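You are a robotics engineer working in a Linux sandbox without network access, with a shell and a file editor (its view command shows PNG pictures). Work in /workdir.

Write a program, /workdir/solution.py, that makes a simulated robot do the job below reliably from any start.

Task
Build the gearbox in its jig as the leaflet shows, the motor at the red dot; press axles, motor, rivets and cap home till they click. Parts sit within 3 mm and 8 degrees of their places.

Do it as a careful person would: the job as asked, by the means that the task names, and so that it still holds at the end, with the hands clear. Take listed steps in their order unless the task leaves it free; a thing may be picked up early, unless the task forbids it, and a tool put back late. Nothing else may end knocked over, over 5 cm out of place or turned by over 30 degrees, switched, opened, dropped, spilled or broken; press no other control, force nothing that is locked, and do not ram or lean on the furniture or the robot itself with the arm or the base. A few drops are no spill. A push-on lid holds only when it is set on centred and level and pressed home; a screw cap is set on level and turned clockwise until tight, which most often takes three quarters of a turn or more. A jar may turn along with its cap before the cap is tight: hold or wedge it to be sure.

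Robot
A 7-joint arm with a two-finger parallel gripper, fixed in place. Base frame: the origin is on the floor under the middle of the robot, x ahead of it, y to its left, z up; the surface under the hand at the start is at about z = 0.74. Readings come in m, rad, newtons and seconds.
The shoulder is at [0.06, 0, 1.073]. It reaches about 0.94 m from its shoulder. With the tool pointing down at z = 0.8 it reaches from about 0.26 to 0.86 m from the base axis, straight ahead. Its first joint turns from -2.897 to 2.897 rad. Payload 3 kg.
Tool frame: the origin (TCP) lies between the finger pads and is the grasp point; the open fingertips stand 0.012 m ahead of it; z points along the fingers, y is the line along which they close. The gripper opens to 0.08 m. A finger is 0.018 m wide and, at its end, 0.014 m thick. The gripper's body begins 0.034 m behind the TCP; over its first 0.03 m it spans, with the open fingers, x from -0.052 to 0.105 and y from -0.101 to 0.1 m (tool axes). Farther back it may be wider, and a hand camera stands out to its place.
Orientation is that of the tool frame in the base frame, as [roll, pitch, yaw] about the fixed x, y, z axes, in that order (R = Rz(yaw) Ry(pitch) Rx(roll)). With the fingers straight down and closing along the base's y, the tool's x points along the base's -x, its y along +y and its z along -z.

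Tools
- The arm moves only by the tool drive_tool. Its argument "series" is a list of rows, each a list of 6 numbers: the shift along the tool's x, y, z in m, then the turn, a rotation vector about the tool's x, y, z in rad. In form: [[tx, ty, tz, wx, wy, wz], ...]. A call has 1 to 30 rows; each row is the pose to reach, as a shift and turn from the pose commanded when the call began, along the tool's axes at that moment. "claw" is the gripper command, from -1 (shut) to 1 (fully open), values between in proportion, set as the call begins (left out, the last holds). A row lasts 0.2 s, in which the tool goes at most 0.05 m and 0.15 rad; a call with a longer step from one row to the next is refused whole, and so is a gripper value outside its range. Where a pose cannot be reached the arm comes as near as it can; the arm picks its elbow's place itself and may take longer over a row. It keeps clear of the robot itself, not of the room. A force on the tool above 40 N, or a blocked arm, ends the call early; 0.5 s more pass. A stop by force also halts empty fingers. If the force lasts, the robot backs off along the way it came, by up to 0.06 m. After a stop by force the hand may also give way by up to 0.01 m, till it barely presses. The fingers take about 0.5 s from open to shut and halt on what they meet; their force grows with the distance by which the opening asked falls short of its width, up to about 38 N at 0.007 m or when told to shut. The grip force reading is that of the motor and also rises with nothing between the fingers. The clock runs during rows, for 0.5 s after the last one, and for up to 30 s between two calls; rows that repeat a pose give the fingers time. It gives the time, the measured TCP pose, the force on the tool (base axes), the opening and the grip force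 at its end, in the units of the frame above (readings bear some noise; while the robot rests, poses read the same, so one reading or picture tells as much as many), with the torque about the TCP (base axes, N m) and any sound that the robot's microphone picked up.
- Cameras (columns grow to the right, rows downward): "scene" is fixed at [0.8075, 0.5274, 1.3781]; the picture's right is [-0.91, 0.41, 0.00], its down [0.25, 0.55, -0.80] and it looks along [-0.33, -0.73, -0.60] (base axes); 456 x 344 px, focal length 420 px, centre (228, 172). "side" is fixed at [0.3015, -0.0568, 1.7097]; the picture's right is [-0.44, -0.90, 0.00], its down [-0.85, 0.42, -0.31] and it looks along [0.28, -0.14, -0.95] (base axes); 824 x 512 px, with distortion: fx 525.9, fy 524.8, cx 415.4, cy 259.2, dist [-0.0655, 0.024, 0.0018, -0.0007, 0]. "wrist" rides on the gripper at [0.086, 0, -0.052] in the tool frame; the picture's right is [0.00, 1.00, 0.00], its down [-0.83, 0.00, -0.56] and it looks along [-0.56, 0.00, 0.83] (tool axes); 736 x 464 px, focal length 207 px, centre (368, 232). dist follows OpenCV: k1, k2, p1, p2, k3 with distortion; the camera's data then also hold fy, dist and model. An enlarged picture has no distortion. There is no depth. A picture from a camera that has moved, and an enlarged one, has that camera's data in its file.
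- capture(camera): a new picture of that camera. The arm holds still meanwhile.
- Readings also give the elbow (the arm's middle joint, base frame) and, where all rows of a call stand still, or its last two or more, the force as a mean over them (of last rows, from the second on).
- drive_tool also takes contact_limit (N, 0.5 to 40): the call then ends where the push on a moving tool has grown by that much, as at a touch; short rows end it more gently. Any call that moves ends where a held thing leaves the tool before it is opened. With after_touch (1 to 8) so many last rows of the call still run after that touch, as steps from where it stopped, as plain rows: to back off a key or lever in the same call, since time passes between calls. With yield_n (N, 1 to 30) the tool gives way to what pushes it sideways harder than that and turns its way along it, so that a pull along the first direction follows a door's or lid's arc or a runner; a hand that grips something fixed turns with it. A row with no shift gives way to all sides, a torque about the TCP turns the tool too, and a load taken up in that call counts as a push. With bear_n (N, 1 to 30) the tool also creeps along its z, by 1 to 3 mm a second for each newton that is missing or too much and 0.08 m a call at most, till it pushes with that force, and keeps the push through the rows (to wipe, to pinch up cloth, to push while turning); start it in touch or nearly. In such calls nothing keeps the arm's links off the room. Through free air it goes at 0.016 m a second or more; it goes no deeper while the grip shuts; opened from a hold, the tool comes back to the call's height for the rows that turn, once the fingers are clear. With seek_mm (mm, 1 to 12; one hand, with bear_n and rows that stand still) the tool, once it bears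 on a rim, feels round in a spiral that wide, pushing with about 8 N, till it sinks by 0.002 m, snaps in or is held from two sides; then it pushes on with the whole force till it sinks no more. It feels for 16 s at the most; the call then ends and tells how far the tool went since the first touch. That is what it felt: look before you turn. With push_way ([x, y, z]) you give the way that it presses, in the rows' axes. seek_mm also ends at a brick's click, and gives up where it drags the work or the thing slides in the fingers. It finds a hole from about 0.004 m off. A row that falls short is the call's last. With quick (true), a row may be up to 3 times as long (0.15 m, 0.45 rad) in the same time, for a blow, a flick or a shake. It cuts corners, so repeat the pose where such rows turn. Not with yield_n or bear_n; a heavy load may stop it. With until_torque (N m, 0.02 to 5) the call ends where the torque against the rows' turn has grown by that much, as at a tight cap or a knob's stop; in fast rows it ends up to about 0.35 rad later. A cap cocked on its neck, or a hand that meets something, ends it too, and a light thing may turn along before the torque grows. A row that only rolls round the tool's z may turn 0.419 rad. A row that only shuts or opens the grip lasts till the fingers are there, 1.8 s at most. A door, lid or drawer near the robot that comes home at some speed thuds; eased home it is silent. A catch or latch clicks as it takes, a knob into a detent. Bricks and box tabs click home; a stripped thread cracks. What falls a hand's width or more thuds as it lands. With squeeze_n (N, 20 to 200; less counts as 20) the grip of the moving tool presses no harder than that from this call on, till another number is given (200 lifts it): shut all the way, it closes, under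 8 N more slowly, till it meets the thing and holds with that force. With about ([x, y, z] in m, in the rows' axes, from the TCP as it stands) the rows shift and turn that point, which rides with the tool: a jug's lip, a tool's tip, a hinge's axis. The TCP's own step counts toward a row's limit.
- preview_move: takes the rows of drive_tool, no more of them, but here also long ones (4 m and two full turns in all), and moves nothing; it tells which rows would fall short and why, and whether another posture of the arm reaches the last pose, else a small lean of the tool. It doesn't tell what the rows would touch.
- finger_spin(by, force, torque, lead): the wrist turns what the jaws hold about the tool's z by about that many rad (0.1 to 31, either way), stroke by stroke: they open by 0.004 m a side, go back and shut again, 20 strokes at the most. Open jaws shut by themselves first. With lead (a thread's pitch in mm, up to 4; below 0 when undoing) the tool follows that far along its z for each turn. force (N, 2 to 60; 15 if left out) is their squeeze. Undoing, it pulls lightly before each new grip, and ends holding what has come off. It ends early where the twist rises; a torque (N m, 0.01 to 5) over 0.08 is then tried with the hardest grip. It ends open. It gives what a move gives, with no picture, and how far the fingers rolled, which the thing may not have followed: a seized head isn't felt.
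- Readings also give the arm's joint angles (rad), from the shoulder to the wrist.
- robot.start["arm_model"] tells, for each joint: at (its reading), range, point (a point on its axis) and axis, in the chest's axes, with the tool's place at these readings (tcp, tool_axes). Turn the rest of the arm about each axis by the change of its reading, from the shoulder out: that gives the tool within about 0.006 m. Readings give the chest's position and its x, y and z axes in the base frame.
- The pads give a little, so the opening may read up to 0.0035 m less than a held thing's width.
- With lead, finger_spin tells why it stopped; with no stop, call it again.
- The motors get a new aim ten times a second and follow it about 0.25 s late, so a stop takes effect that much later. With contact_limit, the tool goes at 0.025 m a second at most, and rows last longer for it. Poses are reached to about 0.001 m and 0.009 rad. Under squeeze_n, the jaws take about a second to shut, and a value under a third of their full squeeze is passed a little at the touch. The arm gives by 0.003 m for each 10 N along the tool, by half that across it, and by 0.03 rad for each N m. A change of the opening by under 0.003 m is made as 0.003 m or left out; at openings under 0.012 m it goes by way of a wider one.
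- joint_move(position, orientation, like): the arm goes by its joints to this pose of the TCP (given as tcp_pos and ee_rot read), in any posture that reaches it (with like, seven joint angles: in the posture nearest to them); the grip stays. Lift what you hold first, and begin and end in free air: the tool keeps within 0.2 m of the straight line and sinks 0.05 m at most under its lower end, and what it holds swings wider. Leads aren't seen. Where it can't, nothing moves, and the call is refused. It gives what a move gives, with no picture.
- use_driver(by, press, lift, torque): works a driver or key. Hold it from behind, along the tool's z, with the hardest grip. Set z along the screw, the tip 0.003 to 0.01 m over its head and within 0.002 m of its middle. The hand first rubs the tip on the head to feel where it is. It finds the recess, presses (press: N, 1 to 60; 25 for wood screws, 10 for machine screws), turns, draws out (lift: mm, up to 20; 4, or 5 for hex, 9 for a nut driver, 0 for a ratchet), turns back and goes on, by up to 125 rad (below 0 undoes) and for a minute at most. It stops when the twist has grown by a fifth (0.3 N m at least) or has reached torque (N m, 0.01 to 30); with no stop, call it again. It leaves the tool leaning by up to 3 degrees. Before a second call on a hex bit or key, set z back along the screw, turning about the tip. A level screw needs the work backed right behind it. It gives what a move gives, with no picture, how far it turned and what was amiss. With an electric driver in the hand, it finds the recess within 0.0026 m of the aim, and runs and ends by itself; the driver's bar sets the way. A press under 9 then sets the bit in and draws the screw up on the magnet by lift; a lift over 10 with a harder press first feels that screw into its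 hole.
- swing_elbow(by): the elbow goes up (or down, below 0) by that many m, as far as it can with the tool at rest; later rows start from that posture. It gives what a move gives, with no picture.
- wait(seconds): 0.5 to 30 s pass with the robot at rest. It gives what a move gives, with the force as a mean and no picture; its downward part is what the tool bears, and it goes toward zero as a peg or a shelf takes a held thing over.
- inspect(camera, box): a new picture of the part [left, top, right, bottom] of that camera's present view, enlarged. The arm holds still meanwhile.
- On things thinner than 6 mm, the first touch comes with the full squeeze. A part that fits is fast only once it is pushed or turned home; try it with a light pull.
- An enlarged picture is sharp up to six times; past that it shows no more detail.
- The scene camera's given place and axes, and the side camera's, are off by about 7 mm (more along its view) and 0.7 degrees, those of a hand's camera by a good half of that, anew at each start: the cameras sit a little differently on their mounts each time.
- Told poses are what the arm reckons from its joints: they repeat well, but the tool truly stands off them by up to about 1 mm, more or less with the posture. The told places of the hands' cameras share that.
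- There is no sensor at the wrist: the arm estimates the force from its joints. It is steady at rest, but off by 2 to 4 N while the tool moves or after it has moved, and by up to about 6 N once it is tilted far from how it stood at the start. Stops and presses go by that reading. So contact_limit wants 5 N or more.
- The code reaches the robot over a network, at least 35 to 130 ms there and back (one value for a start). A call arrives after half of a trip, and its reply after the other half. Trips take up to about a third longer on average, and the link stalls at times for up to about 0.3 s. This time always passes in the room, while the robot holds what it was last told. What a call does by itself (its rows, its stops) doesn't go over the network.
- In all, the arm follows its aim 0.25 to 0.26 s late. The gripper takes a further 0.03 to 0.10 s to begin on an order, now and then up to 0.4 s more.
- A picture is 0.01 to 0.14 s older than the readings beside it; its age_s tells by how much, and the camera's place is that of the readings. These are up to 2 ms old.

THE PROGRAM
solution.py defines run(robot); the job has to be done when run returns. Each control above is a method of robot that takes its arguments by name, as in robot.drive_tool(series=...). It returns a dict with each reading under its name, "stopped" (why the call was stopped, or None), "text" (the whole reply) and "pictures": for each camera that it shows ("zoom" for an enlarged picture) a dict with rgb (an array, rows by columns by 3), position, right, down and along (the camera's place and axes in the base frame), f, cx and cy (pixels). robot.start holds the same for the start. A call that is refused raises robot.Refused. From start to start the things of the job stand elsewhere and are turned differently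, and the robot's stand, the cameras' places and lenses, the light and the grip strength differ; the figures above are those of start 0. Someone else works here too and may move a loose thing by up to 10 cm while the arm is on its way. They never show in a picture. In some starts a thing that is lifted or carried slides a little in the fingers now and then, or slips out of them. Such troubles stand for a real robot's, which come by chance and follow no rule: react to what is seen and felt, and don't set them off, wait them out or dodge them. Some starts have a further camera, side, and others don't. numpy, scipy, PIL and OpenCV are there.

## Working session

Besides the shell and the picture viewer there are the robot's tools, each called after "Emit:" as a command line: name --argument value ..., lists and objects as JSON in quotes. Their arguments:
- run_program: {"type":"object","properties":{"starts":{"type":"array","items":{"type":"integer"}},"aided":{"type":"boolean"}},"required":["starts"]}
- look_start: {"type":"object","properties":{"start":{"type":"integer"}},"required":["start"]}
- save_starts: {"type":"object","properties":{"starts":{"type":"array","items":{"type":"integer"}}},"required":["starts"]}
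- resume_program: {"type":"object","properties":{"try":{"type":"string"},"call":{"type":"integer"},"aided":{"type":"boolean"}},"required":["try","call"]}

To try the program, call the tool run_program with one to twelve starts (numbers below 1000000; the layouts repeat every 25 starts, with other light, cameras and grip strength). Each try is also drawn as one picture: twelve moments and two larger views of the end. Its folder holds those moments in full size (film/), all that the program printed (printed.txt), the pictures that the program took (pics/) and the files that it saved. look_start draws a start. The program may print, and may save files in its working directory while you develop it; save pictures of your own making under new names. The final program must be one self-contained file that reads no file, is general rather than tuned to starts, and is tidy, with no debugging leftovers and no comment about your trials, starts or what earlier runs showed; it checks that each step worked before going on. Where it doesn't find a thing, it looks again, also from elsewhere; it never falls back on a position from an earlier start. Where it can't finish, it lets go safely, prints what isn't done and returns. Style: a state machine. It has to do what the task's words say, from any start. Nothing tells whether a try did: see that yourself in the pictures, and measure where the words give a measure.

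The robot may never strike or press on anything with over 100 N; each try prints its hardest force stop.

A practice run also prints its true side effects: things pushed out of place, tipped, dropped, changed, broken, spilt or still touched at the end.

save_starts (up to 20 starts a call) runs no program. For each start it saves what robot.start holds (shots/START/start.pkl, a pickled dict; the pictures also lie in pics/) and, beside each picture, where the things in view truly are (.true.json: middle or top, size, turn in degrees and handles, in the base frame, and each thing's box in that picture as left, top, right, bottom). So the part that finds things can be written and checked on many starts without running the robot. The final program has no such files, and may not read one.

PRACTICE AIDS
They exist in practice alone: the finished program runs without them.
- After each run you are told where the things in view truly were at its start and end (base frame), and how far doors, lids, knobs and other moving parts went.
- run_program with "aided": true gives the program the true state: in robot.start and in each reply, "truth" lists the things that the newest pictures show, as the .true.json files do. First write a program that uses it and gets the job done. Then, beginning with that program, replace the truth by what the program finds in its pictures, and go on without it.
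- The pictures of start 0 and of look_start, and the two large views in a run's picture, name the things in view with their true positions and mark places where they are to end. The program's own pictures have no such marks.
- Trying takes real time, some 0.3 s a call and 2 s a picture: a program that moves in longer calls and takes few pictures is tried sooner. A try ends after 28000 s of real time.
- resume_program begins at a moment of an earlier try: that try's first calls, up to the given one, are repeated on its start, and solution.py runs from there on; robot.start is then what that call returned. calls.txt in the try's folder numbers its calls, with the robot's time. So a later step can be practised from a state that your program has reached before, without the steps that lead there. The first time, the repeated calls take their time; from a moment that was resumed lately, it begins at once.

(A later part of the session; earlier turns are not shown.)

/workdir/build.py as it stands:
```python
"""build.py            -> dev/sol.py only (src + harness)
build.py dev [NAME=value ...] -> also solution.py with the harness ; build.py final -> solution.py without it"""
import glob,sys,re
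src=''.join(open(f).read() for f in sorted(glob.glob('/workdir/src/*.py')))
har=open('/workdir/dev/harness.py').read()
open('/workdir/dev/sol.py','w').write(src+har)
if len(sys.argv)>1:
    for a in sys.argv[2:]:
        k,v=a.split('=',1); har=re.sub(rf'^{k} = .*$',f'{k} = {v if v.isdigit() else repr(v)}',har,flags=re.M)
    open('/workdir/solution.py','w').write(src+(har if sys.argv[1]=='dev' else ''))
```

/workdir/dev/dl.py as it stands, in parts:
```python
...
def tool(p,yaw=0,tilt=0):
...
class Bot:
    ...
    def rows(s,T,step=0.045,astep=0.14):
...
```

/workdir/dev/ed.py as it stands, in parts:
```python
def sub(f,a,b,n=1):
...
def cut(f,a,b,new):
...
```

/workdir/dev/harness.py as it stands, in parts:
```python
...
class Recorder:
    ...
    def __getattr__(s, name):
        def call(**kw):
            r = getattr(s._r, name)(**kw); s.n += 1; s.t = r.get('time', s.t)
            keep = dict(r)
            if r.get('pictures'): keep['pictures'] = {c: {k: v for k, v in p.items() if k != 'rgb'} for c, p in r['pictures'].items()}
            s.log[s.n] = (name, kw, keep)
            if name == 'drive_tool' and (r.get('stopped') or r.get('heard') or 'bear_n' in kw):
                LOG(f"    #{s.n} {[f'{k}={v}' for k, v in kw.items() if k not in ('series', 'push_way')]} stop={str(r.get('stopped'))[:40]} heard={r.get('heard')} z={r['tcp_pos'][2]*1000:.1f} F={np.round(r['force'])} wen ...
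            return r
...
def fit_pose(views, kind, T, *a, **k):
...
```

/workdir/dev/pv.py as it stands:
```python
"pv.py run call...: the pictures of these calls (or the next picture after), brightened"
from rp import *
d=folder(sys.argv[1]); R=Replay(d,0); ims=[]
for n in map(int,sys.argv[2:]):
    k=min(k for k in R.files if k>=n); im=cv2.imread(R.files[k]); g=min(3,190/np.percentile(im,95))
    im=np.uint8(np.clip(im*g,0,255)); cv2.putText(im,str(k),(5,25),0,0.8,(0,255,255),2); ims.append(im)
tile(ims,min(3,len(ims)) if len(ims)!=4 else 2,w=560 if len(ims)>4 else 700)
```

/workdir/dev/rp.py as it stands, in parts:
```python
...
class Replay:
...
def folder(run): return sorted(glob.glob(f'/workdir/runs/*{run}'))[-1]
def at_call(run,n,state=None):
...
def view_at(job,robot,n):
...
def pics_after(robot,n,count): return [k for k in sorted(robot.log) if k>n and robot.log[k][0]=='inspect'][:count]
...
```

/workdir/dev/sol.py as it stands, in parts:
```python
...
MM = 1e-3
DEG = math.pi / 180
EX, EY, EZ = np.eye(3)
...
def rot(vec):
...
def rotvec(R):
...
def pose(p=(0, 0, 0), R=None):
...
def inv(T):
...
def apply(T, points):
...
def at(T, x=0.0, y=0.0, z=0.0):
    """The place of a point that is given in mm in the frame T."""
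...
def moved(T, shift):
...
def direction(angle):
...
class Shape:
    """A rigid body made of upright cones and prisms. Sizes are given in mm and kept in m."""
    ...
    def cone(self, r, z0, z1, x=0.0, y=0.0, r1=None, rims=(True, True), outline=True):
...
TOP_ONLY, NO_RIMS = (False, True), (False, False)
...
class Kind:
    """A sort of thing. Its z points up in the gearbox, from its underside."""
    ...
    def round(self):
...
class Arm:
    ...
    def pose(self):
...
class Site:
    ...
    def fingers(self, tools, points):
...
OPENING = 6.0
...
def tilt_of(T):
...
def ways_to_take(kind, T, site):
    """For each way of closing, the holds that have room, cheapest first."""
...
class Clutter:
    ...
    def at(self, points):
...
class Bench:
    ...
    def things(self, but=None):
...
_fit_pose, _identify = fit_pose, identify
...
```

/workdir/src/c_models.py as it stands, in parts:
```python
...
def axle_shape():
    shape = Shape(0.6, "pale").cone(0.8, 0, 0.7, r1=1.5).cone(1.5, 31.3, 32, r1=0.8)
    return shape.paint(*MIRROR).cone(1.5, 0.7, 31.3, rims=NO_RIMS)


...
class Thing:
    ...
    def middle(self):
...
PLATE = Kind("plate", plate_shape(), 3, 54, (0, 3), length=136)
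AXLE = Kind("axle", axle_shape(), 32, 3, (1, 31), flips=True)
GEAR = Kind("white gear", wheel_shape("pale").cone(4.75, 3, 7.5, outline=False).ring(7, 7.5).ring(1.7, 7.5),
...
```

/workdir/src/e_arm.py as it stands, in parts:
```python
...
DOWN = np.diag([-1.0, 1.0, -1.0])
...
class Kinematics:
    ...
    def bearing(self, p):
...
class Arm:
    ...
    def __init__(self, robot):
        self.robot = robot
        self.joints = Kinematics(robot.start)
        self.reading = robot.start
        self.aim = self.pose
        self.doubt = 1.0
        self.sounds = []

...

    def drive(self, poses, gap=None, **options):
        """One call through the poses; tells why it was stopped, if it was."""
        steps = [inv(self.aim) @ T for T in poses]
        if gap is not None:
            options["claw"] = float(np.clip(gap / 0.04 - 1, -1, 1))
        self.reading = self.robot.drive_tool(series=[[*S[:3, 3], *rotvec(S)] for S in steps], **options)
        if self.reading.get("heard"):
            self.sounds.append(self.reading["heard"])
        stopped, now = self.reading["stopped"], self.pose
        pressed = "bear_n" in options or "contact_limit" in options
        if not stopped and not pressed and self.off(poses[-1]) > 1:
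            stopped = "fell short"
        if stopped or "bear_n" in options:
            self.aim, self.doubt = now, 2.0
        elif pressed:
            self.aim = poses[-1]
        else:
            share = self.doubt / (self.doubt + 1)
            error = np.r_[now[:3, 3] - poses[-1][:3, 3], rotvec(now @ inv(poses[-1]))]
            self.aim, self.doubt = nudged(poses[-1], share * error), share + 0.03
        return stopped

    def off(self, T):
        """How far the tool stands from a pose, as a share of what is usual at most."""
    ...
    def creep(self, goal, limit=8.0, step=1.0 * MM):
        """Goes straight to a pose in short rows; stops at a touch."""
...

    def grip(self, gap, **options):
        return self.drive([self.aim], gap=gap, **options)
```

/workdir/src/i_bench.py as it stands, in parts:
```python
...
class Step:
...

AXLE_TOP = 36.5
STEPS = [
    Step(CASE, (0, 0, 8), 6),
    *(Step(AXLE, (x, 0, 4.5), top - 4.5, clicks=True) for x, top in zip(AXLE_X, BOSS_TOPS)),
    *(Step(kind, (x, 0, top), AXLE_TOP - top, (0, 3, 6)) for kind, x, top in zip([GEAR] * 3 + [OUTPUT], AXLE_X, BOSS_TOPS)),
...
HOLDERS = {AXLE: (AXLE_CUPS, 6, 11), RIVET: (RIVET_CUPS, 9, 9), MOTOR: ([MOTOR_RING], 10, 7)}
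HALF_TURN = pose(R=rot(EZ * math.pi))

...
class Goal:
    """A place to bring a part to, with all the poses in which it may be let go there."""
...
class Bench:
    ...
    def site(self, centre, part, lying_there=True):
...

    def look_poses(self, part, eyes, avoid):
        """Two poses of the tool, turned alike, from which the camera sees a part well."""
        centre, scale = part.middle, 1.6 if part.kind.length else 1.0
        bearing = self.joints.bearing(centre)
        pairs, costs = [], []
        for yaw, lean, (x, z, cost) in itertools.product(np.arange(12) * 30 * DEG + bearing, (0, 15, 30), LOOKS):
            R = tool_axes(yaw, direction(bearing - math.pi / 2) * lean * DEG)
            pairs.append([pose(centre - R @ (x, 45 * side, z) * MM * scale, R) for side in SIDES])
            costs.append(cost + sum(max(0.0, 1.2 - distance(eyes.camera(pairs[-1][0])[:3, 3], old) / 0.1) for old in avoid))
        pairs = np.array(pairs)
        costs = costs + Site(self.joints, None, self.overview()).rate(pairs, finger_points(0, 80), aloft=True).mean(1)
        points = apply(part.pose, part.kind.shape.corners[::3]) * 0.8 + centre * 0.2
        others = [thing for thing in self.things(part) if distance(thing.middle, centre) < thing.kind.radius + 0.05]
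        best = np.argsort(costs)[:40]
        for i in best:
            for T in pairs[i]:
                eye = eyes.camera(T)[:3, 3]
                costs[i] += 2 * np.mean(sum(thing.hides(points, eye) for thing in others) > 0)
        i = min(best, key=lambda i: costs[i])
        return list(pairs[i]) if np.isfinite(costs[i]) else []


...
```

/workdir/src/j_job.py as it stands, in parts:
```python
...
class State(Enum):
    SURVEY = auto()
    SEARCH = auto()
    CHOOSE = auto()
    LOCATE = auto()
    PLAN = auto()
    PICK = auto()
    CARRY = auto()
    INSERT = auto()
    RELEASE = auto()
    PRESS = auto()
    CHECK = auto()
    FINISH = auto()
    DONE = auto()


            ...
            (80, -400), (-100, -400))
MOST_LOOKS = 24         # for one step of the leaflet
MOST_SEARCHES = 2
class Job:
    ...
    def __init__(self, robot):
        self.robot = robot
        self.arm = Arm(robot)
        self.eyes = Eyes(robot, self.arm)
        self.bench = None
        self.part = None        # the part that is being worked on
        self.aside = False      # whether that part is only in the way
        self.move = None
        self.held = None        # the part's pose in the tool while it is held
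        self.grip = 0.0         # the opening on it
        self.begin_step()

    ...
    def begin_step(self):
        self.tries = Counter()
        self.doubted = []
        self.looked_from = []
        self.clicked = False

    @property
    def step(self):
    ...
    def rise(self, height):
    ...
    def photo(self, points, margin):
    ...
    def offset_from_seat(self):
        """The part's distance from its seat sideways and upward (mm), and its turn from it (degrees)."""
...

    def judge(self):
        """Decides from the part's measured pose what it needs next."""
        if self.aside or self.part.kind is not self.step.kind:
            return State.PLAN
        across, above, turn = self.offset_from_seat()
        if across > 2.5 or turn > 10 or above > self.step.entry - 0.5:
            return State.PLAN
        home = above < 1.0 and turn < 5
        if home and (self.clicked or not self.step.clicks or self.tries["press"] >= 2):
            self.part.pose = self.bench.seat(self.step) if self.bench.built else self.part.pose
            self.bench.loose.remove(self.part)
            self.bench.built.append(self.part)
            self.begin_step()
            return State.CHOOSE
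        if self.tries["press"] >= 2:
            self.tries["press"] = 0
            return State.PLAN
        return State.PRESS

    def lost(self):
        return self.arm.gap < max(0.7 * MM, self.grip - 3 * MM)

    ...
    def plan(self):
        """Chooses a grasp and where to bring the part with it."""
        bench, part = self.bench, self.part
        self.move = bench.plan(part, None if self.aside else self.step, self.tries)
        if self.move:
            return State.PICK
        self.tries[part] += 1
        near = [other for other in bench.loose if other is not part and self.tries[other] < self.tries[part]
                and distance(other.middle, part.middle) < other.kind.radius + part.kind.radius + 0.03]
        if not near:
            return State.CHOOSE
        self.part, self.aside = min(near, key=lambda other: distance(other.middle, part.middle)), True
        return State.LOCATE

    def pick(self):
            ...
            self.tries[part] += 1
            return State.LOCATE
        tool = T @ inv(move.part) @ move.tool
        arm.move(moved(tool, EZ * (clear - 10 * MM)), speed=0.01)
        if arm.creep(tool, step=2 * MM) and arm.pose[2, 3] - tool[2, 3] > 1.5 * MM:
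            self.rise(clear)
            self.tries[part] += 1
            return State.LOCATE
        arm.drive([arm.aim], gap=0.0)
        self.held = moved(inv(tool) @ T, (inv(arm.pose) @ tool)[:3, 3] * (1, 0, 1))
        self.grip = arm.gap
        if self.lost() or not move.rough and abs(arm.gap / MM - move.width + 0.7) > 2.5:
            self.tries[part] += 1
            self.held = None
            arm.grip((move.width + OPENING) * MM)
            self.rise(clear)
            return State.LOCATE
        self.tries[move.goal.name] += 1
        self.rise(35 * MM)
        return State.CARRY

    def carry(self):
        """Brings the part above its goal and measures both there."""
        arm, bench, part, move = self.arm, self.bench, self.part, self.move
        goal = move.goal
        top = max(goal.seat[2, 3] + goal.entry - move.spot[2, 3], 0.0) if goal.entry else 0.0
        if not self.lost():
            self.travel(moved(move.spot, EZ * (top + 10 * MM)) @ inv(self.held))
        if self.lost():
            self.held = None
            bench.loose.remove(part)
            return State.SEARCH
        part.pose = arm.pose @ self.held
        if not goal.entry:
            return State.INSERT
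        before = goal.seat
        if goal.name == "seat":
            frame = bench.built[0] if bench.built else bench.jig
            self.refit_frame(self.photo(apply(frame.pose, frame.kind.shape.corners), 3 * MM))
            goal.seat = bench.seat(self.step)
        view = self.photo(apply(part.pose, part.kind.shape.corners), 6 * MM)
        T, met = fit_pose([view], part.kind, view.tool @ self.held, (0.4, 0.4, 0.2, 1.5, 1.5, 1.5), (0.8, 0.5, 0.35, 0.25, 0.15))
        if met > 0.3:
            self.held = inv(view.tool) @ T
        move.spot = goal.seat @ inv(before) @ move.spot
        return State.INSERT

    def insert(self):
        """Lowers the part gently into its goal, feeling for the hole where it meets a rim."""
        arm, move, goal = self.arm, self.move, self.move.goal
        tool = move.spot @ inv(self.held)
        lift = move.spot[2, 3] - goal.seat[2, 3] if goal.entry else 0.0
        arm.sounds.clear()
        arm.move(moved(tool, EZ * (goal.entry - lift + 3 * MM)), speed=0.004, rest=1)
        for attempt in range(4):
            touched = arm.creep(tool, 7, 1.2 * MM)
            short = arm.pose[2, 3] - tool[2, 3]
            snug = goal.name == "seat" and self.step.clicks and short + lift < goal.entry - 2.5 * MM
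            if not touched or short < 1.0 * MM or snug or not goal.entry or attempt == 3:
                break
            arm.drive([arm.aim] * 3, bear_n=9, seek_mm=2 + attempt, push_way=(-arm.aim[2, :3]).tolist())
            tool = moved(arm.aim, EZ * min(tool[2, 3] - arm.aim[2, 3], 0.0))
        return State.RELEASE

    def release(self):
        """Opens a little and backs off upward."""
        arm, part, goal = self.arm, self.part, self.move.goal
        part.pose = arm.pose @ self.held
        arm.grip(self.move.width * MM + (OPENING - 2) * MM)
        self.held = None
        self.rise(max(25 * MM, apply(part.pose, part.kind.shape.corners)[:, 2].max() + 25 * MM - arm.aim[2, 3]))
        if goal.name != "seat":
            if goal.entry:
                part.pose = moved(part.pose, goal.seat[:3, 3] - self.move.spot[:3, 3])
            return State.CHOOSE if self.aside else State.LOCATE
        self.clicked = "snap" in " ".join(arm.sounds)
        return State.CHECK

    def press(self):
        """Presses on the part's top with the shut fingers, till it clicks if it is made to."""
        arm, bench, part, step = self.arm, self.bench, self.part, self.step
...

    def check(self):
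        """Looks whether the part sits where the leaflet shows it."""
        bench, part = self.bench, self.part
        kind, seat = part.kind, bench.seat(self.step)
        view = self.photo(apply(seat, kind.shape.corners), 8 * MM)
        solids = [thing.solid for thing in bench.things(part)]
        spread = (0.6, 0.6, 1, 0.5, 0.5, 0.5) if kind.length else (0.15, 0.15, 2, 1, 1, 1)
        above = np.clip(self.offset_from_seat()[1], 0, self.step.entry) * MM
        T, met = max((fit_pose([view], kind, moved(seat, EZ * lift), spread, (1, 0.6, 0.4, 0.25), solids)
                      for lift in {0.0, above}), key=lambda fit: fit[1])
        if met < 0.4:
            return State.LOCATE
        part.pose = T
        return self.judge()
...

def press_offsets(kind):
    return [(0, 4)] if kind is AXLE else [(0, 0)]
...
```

View /workdir/m.png

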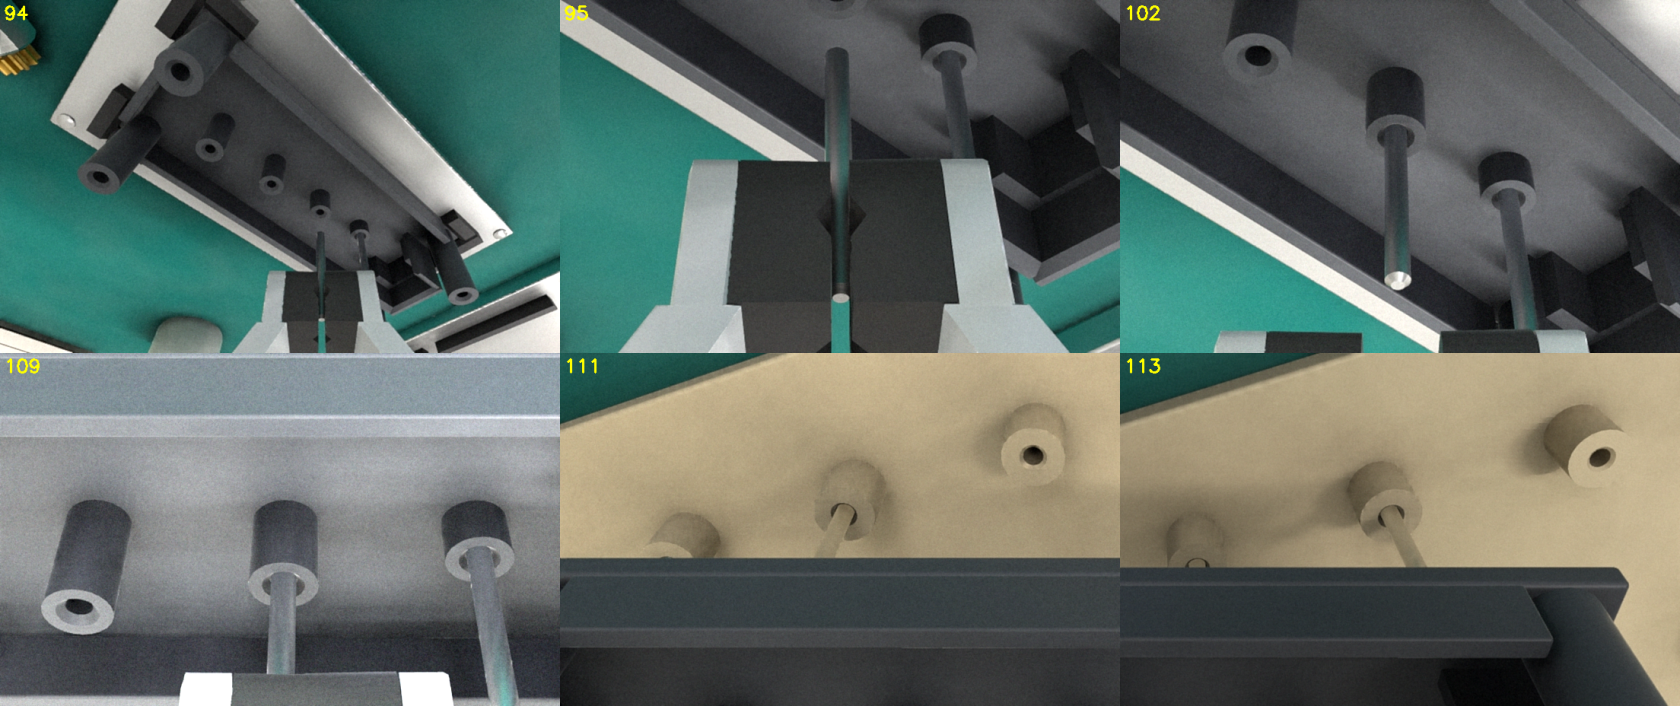

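```bash
cd /workdir/dev && python - <<'E'
from rp import *
seen=set()
for s in range(25):
    for t in truth.things(s):
        if t['name'] not in seen and t.get('tilt',0)<2: seen.add(t['name']); print(t['name'],t['centre'],t.get('size'),t.get('tilt'))
for n in (66,92):
    job,st,robot=at_call('016_start0',n,'CARRY'); k=pics_after(robot,robot.n,2)[1]; v=view_at(job,robot,k)
    for L in (32,32.5,33,33.5,34):
        sh=Shape(0.6, "pale").cone(0.8, 0, 0.7, r1=1.5).cone(1.5, L-.7, L, r1=0.8).cone(1.5, 0.7, L-.7, rims=NO_RIMS)
        K=Kind('a',sh,L); T0=v.tool@job.held@pose(EZ*(32-L)*MM)
        T,met=sol._fit_pose([v],K,T0,(0.6,0.6,0.3,.2,.2,.2),(0.8, 0.5, 0.35, 0.25, 0.15))
        T2,met2=sol._fit_pose([v],K,T0,(0.6,0.6,0.3,2,2,2),(0.8, 0.5, 0.35, 0.25, 0.15))
        print(L,round(met,2),(inv(v.tool)@T)[:3,3]*1000,round(met2,2),rotvec(inv(v.tool)@T2@inv(job.held))/DEG)
E
```

```text
grey gear case [0.498, -0.107, 0.757] [0.136, 0.054, 0.034] 0
white gear [0.76, -0.104, 0.758] [0.035, 0.035, 0.008] 0
orange output gear [0.688, -0.258, 0.762] [0.035, 0.035, 0.033] 0
long red sleeve [0.619, -0.008, 0.756] [0.009, 0.009, 0.016] 0
middle yellow sleeve [0.729, -0.353, 0.752] [0.009, 0.009, 0.012] 0
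short blue sleeve [0.755, -0.36, 0.75] [0.009, 0.009, 0.008] 0
blue top plate [0.569, -0.345, 0.75] [0.136, 0.054, 0.003] 0
black feed roller [0.693, -0.087, 0.752] [0.021, 0.021, 0.012] 0
green shaft cap [0.643, -0.383, 0.75] [0.014, 0.014, 0.009] 0
plate rest [0.71, 0.185, 0.744] [0.1, 0.064, 0.009] 0
small motor [0.718, -0.152, 0.766] [0.015, 0.02, 0.032] 0
32 0.72 [ 0.506  0.058 32.313] 0.82 [-0.049  2.122 -0.003]
32.5 0.79 [ 1.05   0.067 32.573] 0.82 [-0.073  1.085 -0.001]
33 0.82 [ 0.295  0.074 33.407] 0.82 [-0.086  0.105 -0.   ]
33.5 0.8 [-0.498  0.089 34.259] 0.81 [-0.113 -0.825  0.001]
34 0.76 [-1.311  0.099 35.115] 0.81 [-0.126 -1.719  0.002]
32 0.84 [ 0.771  0.078 32.398] 0.91 [-0.078  2.679 -0.001]
32.5 0.87 [ 0.924  0.068 32.124] 0.92 [-0.085  1.62  -0.001]
33 0.91 [ 0.18   0.083 32.952] 0.92 [-0.102  0.599 -0.   ]
33.5 0.9 [-0.614  0.095 33.802] 0.89 [-0.131 -0.362  0.   ]
34 0.87 [-1.406  0.11  34.641] 0.89 [-0.147 -1.279  0.001]
```

```bash
cd /workdir/dev && python - <<'E'
from rp import *
R=Replay(folder('016_start0'),0)
for n in (72,80,107):
    nm,kw,r=R.log[n]; print(n,r['text'].replace('\n',' | ')[:900]); print([k for k in r if k not in R.log[70][2]], r['time']-R.log[n-1][2]['time'])
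print(np.round(R.log[73][1]['series'],4)[:,:3]*1000)
E
```

```text
72 time: 150.4 | tcp_pos: [0.6195, 0.0766, 0.7863] | ee_rot: [3.141, 0.043, -2.621] | force: [1.0, 2.1, 7.6] | mean force: [-1.09, 0.21, 8.89] | ft_torque: [0.0, -0.07, 0.08] | finger_gap: 0.002 | finger_force: 38.0 | joint angles: [0.206, 0.536, -0.063, 2.171, 0.122, 0.396, -0.476] | elbow: [0.2879, 0.0419, 1.3031] | joints allow a turn about the tool's z of: [3.142, -4.014] | the tool went since the first touch: [-0.0018, -0.0023, -0.0053] | chest position: [-0.0001, -0.0, 1.073] | chest axes: [[1.0, 0.0, 0.0001], [0.0, 1.0, 0.0], [-0.0001, 0.0, 1.0]]
['mean force', 'the tool went since the first touch'] 17.099999999999994
80 time: 163.2 | tcp_pos: [0.623, 0.0828, 0.7962] | ee_rot: [-3.138, 0.01, -2.88] | force: [-0.3, 1.2, 20.6] | mean force: [-0.55, 0.78, 16.79] | ft_torque: [-0.19, -0.15, 0.04] | finger_gap: 0.0 | finger_force: 29.3 | joint angles: [0.284, 0.529, -0.127, 2.14, 0.134, 0.469, -0.208] | elbow: [0.2838, 0.054, 1.3049] | joints allow a turn about the tool's z of: [2.793, -4.189] | chest position: [-0.0004, -0.0, 1.073] | chest axes: [[1.0, 0.0, 0.0004], [0.0, 1.0, 0.0], [-0.0004, 0.0, 1.0]] | heard: snap
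['mean force', 'heard'] 2.1999999999999886
107 time: 208.2 | tcp_pos: [0.6242, 0.058, 0.7907] | ee_rot: [-3.136, 0.012, -3.14] | force: [-1.9, -0.3, 25.6] | mean force: [-3.68, -0.55, 25.44] | ft_torque: [0.04, -0.1, 0.07] | finger_gap: 0.0 | finger_force: 29.0 | joint angles: [0.281, 0.543, -0.164, 2.142, 0.175, 0.459, -0.017] | elbow: [0.2869, 0.052, 1.3019] | joints allow a turn about the tool's z of: [2.618, -4.363] | chest position: [-0.0005, -0.0, 1.073] | chest axes: [[1.0, 0.0, 0.0005], [0.0, 1.0, 0.0], [-0.0005, 0.0, 1.0]] | heard: snap
['mean force', 'heard'] 2.1999999999999886
[[ 0.  -0.   0.7]
 [ 0.1 -0.   1.4]]
```

```bash
cd /workdir/dev && python - <<'E'
from ed import *
sub('c_models.py','cone(1.5, 31.3, 32, r1=0.8)','cone(1.5, 32.3, 33, r1=0.8)')
sub('c_models.py','cone(1.5, 0.7, 31.3, rims=NO_RIMS)','cone(1.5, 0.7, 32.3, rims=NO_RIMS)')
sub('c_models.py','axle_shape(), 32, 3, (1, 31)','axle_shape(), 33, 3, (1, 32)')
sub('i_bench.py','AXLE_TOP = 36.5','AXLE_TOP = 37')
sub('i_bench.py','Step(AXLE, (x, 0, 4.5), top - 4.5, clicks=True)','Step(AXLE, (x, 0, 4), top - 4, clicks=True)')
# arm
sub('e_arm.py','''    def drive(self, poses, gap=None, **options):''','''    def drive(self, poses, gap=None, loaded=False, **options):''')
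sub('e_arm.py','''        pressed = "bear_n" in options or "contact_limit" in options
''','''        pressed = loaded or "bear_n" in options or "contact_limit" in options
''')
sub('e_arm.py','''        if self.reading.get("heard"):
            self.sounds.append(self.reading["heard"])
''','''        self.clicked |= "snap" in str(self.reading.get("heard")) or "click" in str(self.reading.get("heard"))
''')
sub('e_arm.py','self.sounds = []','self.clicked = False')
sub('e_arm.py','''    def grip(self, gap, **options):
        return self.drive([self.aim], gap=gap, **options)''','''    def press(self, force, travel):
        """Presses down till it clicks, has gone so far or bears with the force; then takes the load off.

        Under a load the tool gives way upward and outward, so the aim goes down and inward.
        """
        start, top, unloaded = self.aim, self.pose[2, 3], self.reading["force"][2]
        inward = -direction(self.joints.bearing(start[:3, 3]))
        depth = sunk = 0.0
        for _ in range(9):
            missing = force - (self.reading["force"][2] - unloaded)
            if missing < 1.5 or self.clicked or sunk > travel:
                break
            depths = depth + min(0.35 * missing, 4.0) * MM * np.array([0.3, 0.65, 1, 1])
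            if self.drive([moved(start, 0.25 * (d - sunk) * inward - d * EZ) for d in depths], loaded=True):
                return top - self.pose[2, 3]
            depth, sunk = depths[-1], top - self.pose[2, 3]
        self.drive([moved(start, -sunk * EZ)] * 2, loaded=True)
        return sunk

    def seek(self, width):
        """Feels round for a hole in a spiral; tells how far the tool sank."""
        top = self.pose[2, 3]
        self.drive([self.aim] * 3, bear_n=8, seek_mm=width, push_way=(-self.aim[2, :3]).tolist())
        return top - self.pose[2, 3]

    def grip(self, gap):
        return self.drive([self.aim], gap=gap, loaded=True)''')
sub('i_bench.py','''    def look_poses(self''','''    def plan_push(self, part, step):
        """An upright grasp with which to bring home a part that is in its guide already."""
        seat = self.seat(step)
        up = EZ * max(part.middle[2] - at(seat, z=part.kind.height / 2)[2], 0.0)
        home = moved(part.pose, -up)
        grasps = [grasp for way in ways_to_take(part.kind, home, self.site(part.middle, part)) for grasp in way]
        best = min(grasps, key=lambda grasp: grasp.cost + 4 * tilt_of(grasp.tool @ UPSIDE_DOWN), default=None)
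        return best and replace(best, tool=moved(best.tool, up), part=moved(best.part, up), spot=best.part,
                                goal=Goal("home", best.part, step.entry * MM, None, None))

    def look_poses(self''')
sub('i_bench.py','HALF_TURN = pose(R=rot(EZ * math.pi))','UPSIDE_DOWN = pose(R=DOWN)')
cut('j_job.py','''    def judge(self):''','''    def lost(self):''','''    def judge(self):
        """Decides from the part's measured pose what it needs next."""
        self.guided = False
        if self.aside or self.part.kind is not self.step.kind:
            return State.PLAN
        across, above, turn = self.offset_from_seat()
        if across > 2.5 or turn > 10 or above > self.step.entry - 0.5:
            return State.PLAN
        if above < 1.0 and turn < 5 and (self.arm.clicked or not self.step.clicks or self.tries["press"] >= 2):
            self.part.pose = self.bench.seat(self.step) if self.bench.built else self.part.pose
            self.bench.loose.remove(self.part)
            self.bench.built.append(self.part)
            self.begin_step()
            return State.CHOOSE
        self.guided = self.tries["home"] < 2 * self.tries["seat"] + 1
        return State.PLAN

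''')
sub('j_job.py','''        self.clicked = False

    @property''','''        self.arm.clicked = False

    @property''')
sub('j_job.py','''        self.move = None
''','''        self.guided = False     # whether it stands in its guide, short of its seat
        self.move = None
''')
sub('j_job.py','''        self.move = bench.plan(part, None if self.aside else self.step, self.tries)
''','''        self.move = self.guided and bench.plan_push(part, self.step) or \\
            bench.plan(part, None if self.aside else self.step, self.tries)
''')
sub('j_job.py','''        arm.drive([arm.aim], gap=0.0)
''','''        arm.grip(0.0)
''')
sub('j_job.py','''        self.tries[move.goal.name] += 1
        self.rise(35 * MM)
''','''        self.tries[move.goal.name] += 1
        self.tries["insert"] = 0
        if move.goal.name == "home":
            move.spot = moved(arm.aim @ self.held, EZ * (move.spot[2, 3] - T[2, 3]))
            return State.INSERT
        self.rise(35 * MM)
''')
cut('j_job.py','''        view = self.photo(apply(part.pose, part.kind.shape.corners), 6 * MM)''','''    def check(self):''','''        view = self.photo(apply(part.pose, part.kind.shape.corners), 6 * MM)
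        kept, slid = (fit_pose([view], part.kind, view.tool @ self.held, *prior) for prior in IN_HAND)
        T, met = slid if slid[1] > kept[1] + 0.08 else kept
        if met > 0.3:
            self.held = inv(view.tool) @ T
        move.spot = goal.seat @ inv(before) @ move.spot
        arm.move(moved(move.spot, EZ * (top + 3 * MM)) @ inv(self.held), speed=0.004, rest=1)
        return State.INSERT

    def insert(self):
        """Lowers the part gently into its goal, feeling for the hole where it meets a rim."""
        arm, move, goal = self.arm, self.move, self.move.goal
        tool = move.spot @ inv(self.held)
        lift = move.spot[2, 3] - goal.seat[2, 3]
        clicks = goal.name in ("seat", "home") and self.step.clicks
        arm.clicked = False
        for width in (2, 3, 4):
            touched = arm.creep(tool, 7, 1.2 * MM)
            short = arm.pose[2, 3] - tool[2, 3]
            if not touched or not goal.entry or short < 1.0 * MM or clicks and short + lift < goal.entry - 3 * MM:
                upright = tilt_of(tool @ UPSIDE_DOWN) < 15 * DEG and lift < 0.5 * MM
                return State.PRESS if clicks and (upright or goal.name == "home") else State.RELEASE
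            if arm.press(9, min(short, 2.5 * MM)) < min(short - MM, 1.5 * MM) and arm.seek(width) < 1.5 * MM:
                break
            tool = moved(arm.aim, EZ * min(tool[2, 3] - arm.aim[2, 3], 0.0))
        self.tries["insert"] += 1
        if self.tries["insert"] >= 3 or goal.name == "home":
            return State.RELEASE
        self.rise(10 * MM)
        return State.CARRY

    def press(self):
        """Presses the held part home till it clicks."""
        self.tries["press"] += 1
        self.arm.press(32, self.arm.pose[2, 3] - (self.move.spot @ inv(self.held))[2, 3] + 3 * MM)
        return State.RELEASE

    def release(self):
        """Opens a little and backs off upward."""
        arm, part, goal = self.arm, self.part, self.move.goal
        part.pose = arm.pose @ self.held
        arm.grip(self.move.width * MM + (OPENING - 2) * MM)
        self.held = None
        self.rise(max(25 * MM, apply(part.pose, part.kind.shape.corners)[:, 2].max() + 25 * MM - arm.aim[2, 3]))
        if goal.name in ("seat", "home"):
            return State.CHECK
        if goal.entry:
            part.pose = moved(part.pose, goal.seat[:3, 3] - self.move.spot[:3, 3])
        return State.CHOOSE if self.aside else State.LOCATE

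''')
cut('j_job.py','def press_offsets','def run','')
sub('j_job.py','''    RELEASE = auto()
    PRESS = auto()
''','''    PRESS = auto()
    RELEASE = auto()
''')
sub('j_job.py','''MOST_LOOKS =''','''# Priors and search widths for a held part: as it was taken, and after it has slid in the fingers.
IN_HAND = (((0.5, 0.5, 0.2, 0.3, 0.3, 0.5), (0.8, 0.5, 0.35, 0.25, 0.15)),
           ((2, 2, 2, 5, 5, 5), (2.5, 1.5, 0.8, 0.5, 0.35, 0.25, 0.15)))
MOST_LOOKS =''')
sub('/workdir/dev/harness.py',"or 'bear_n' in kw):","or 'bear_n' in kw or r['force'][2] > 6):")
sub('/workdir/dev/harness.py',"""stop={str(r.get('stopped'))[:40]} heard={r.get('heard')} z={r['tcp_pos'][2]*1000:.1f} F={np.round(r['force'])} went={r.get('the tool went since the first touch')}")""","""{str(r.get('stopped') or '')[:40][11:]} {r.get('heard') or ''} p={np.array(r['tcp_pos'])*1000} F={np.round(r['force'])} {r.get('the tool went since the first touch') or ''}")""")
E
cat > /workdir/dev/tr.sh <<'E'
#!/bin/bash
# tr.sh run [from [to]] : trace between two call numbers
d=$(ls -d /workdir/runs/*$1 | tail -1)
awk -v a=${2:-0} -v b=${3:-99999} '/^\[/{n=substr($1,2)+0} n>=a&&n<=b' $d/trace.txt | grep -v "CHOOSE->LOCATE" | awk '/SEARCH->|SURVEY->/{s=1;print;next} /^\[/{s=0} !s' | sed 's/  */ /g; s/\[ /[/g; s/ \]/]/g; s/ cpu=[0-9.]*//; s/ q3=[-0-9.]*//' | cut -c1-${W:-200}
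E
chmod +x /workdir/dev/tr.sh; cd .. && python build.py dev
```

```text
(no output)
```

Emit:
run_program --starts '[0]'

```text
start 0: the program ran to its end; ended at 1005 s after 555 calls; force stops 0; side effects: none; picture: runs/017_start0/film.png
truly, at the start (base frame, m): grey gear case middle [0.498, -0.107, 0.757], turned 71.0 degrees; white gear middle [0.76, -0.104, 0.758], turned -89.0 degrees; white gear middle [0.761, -0.154, 0.758], turned -89.0 degrees; white gear middle [0.762, -0.204, 0.758], turned -89.0 degrees; orange output gear middle [0.688, -0.258, 0.762], turned -163.0 degrees; long red sleeve middle [0.619, -0.008, 0.756], turned -57.0 degrees; middle yellow sleeve middle [0.729, -0.353, 0.752], turned -143.0 degrees; short blue sleeve middle [0.755, -0.36, 0.75], turned -95.0 degrees; blue top plate middle [0.569, -0.345, 0.75], turned -91.0 degrees; black feed roller middle [0.693, -0.087, 0.752], turned -121.0 degrees; small motor middle [0.643, -0.067, 0.751], turned 91.0 degrees; black push rivet middle [0.493, -0.217, 0.745], turned -80.0 degrees; black push rivet middle [0.812, -0.291, 0.745], turned -42.0 degrees; black push rivet middle [0.586, -0.424, 0.745], turned -89.0 degrees; black push rivet middle [0.407, -0.381, 0.745], turned -155.0 degrees; green shaft cap middle [0.643, -0.383, 0.75], turned -6.0 degrees
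truly, at the end (base frame, m): grey gear case middle [0.62, 0.048, 0.765], turned -90.0 degrees; white gear middle [0.62, 0.078, 0.762], turned 23.0 degrees; white gear middle [0.62, 0.053, 0.766], turned -40.0 degrees; white gear middle [0.62, 0.03, 0.77], turned -23.0 degrees; orange output gear middle [0.62, 0.006, 0.786], turned -148.0 degrees; long red sleeve middle [0.62, 0.078, 0.773], turned 17.0 degrees; middle yellow sleeve middle [0.639, 0.087, 0.765], turned -55.0 degrees; short blue sleeve middle [0.755, -0.36, 0.75], turned -95.0 degrees; blue top plate middle [0.569, -0.345, 0.75], turned -91.0 degrees; black feed roller middle [0.693, -0.086, 0.752], turned -121.0 degrees; steel axle middle [0.62, 0.078, 0.77], turned -65.0 degrees; steel axle middle [0.62, 0.054, 0.769], turned -27.0 degrees; steel axle middle [0.62, 0.03, 0.769], turned -29.0 degrees; small motor middle [0.62, 0.101, 0.772], turned -89.0 degrees; black push rivet middle [0.493, -0.217, 0.745], turned -80.0 degrees; black push rivet middle [0.812, -0.291, 0.745], turned -42.0 degrees
Not built in: yellow sleeve, blue sleeve, plate, rivet, rivet, rivet, rivet, roller, cap
built 11 cpu 152 {'SEARCH': 3, 'LOCATE': 26, 'PICK': 23, 'PRESS': 8}
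```

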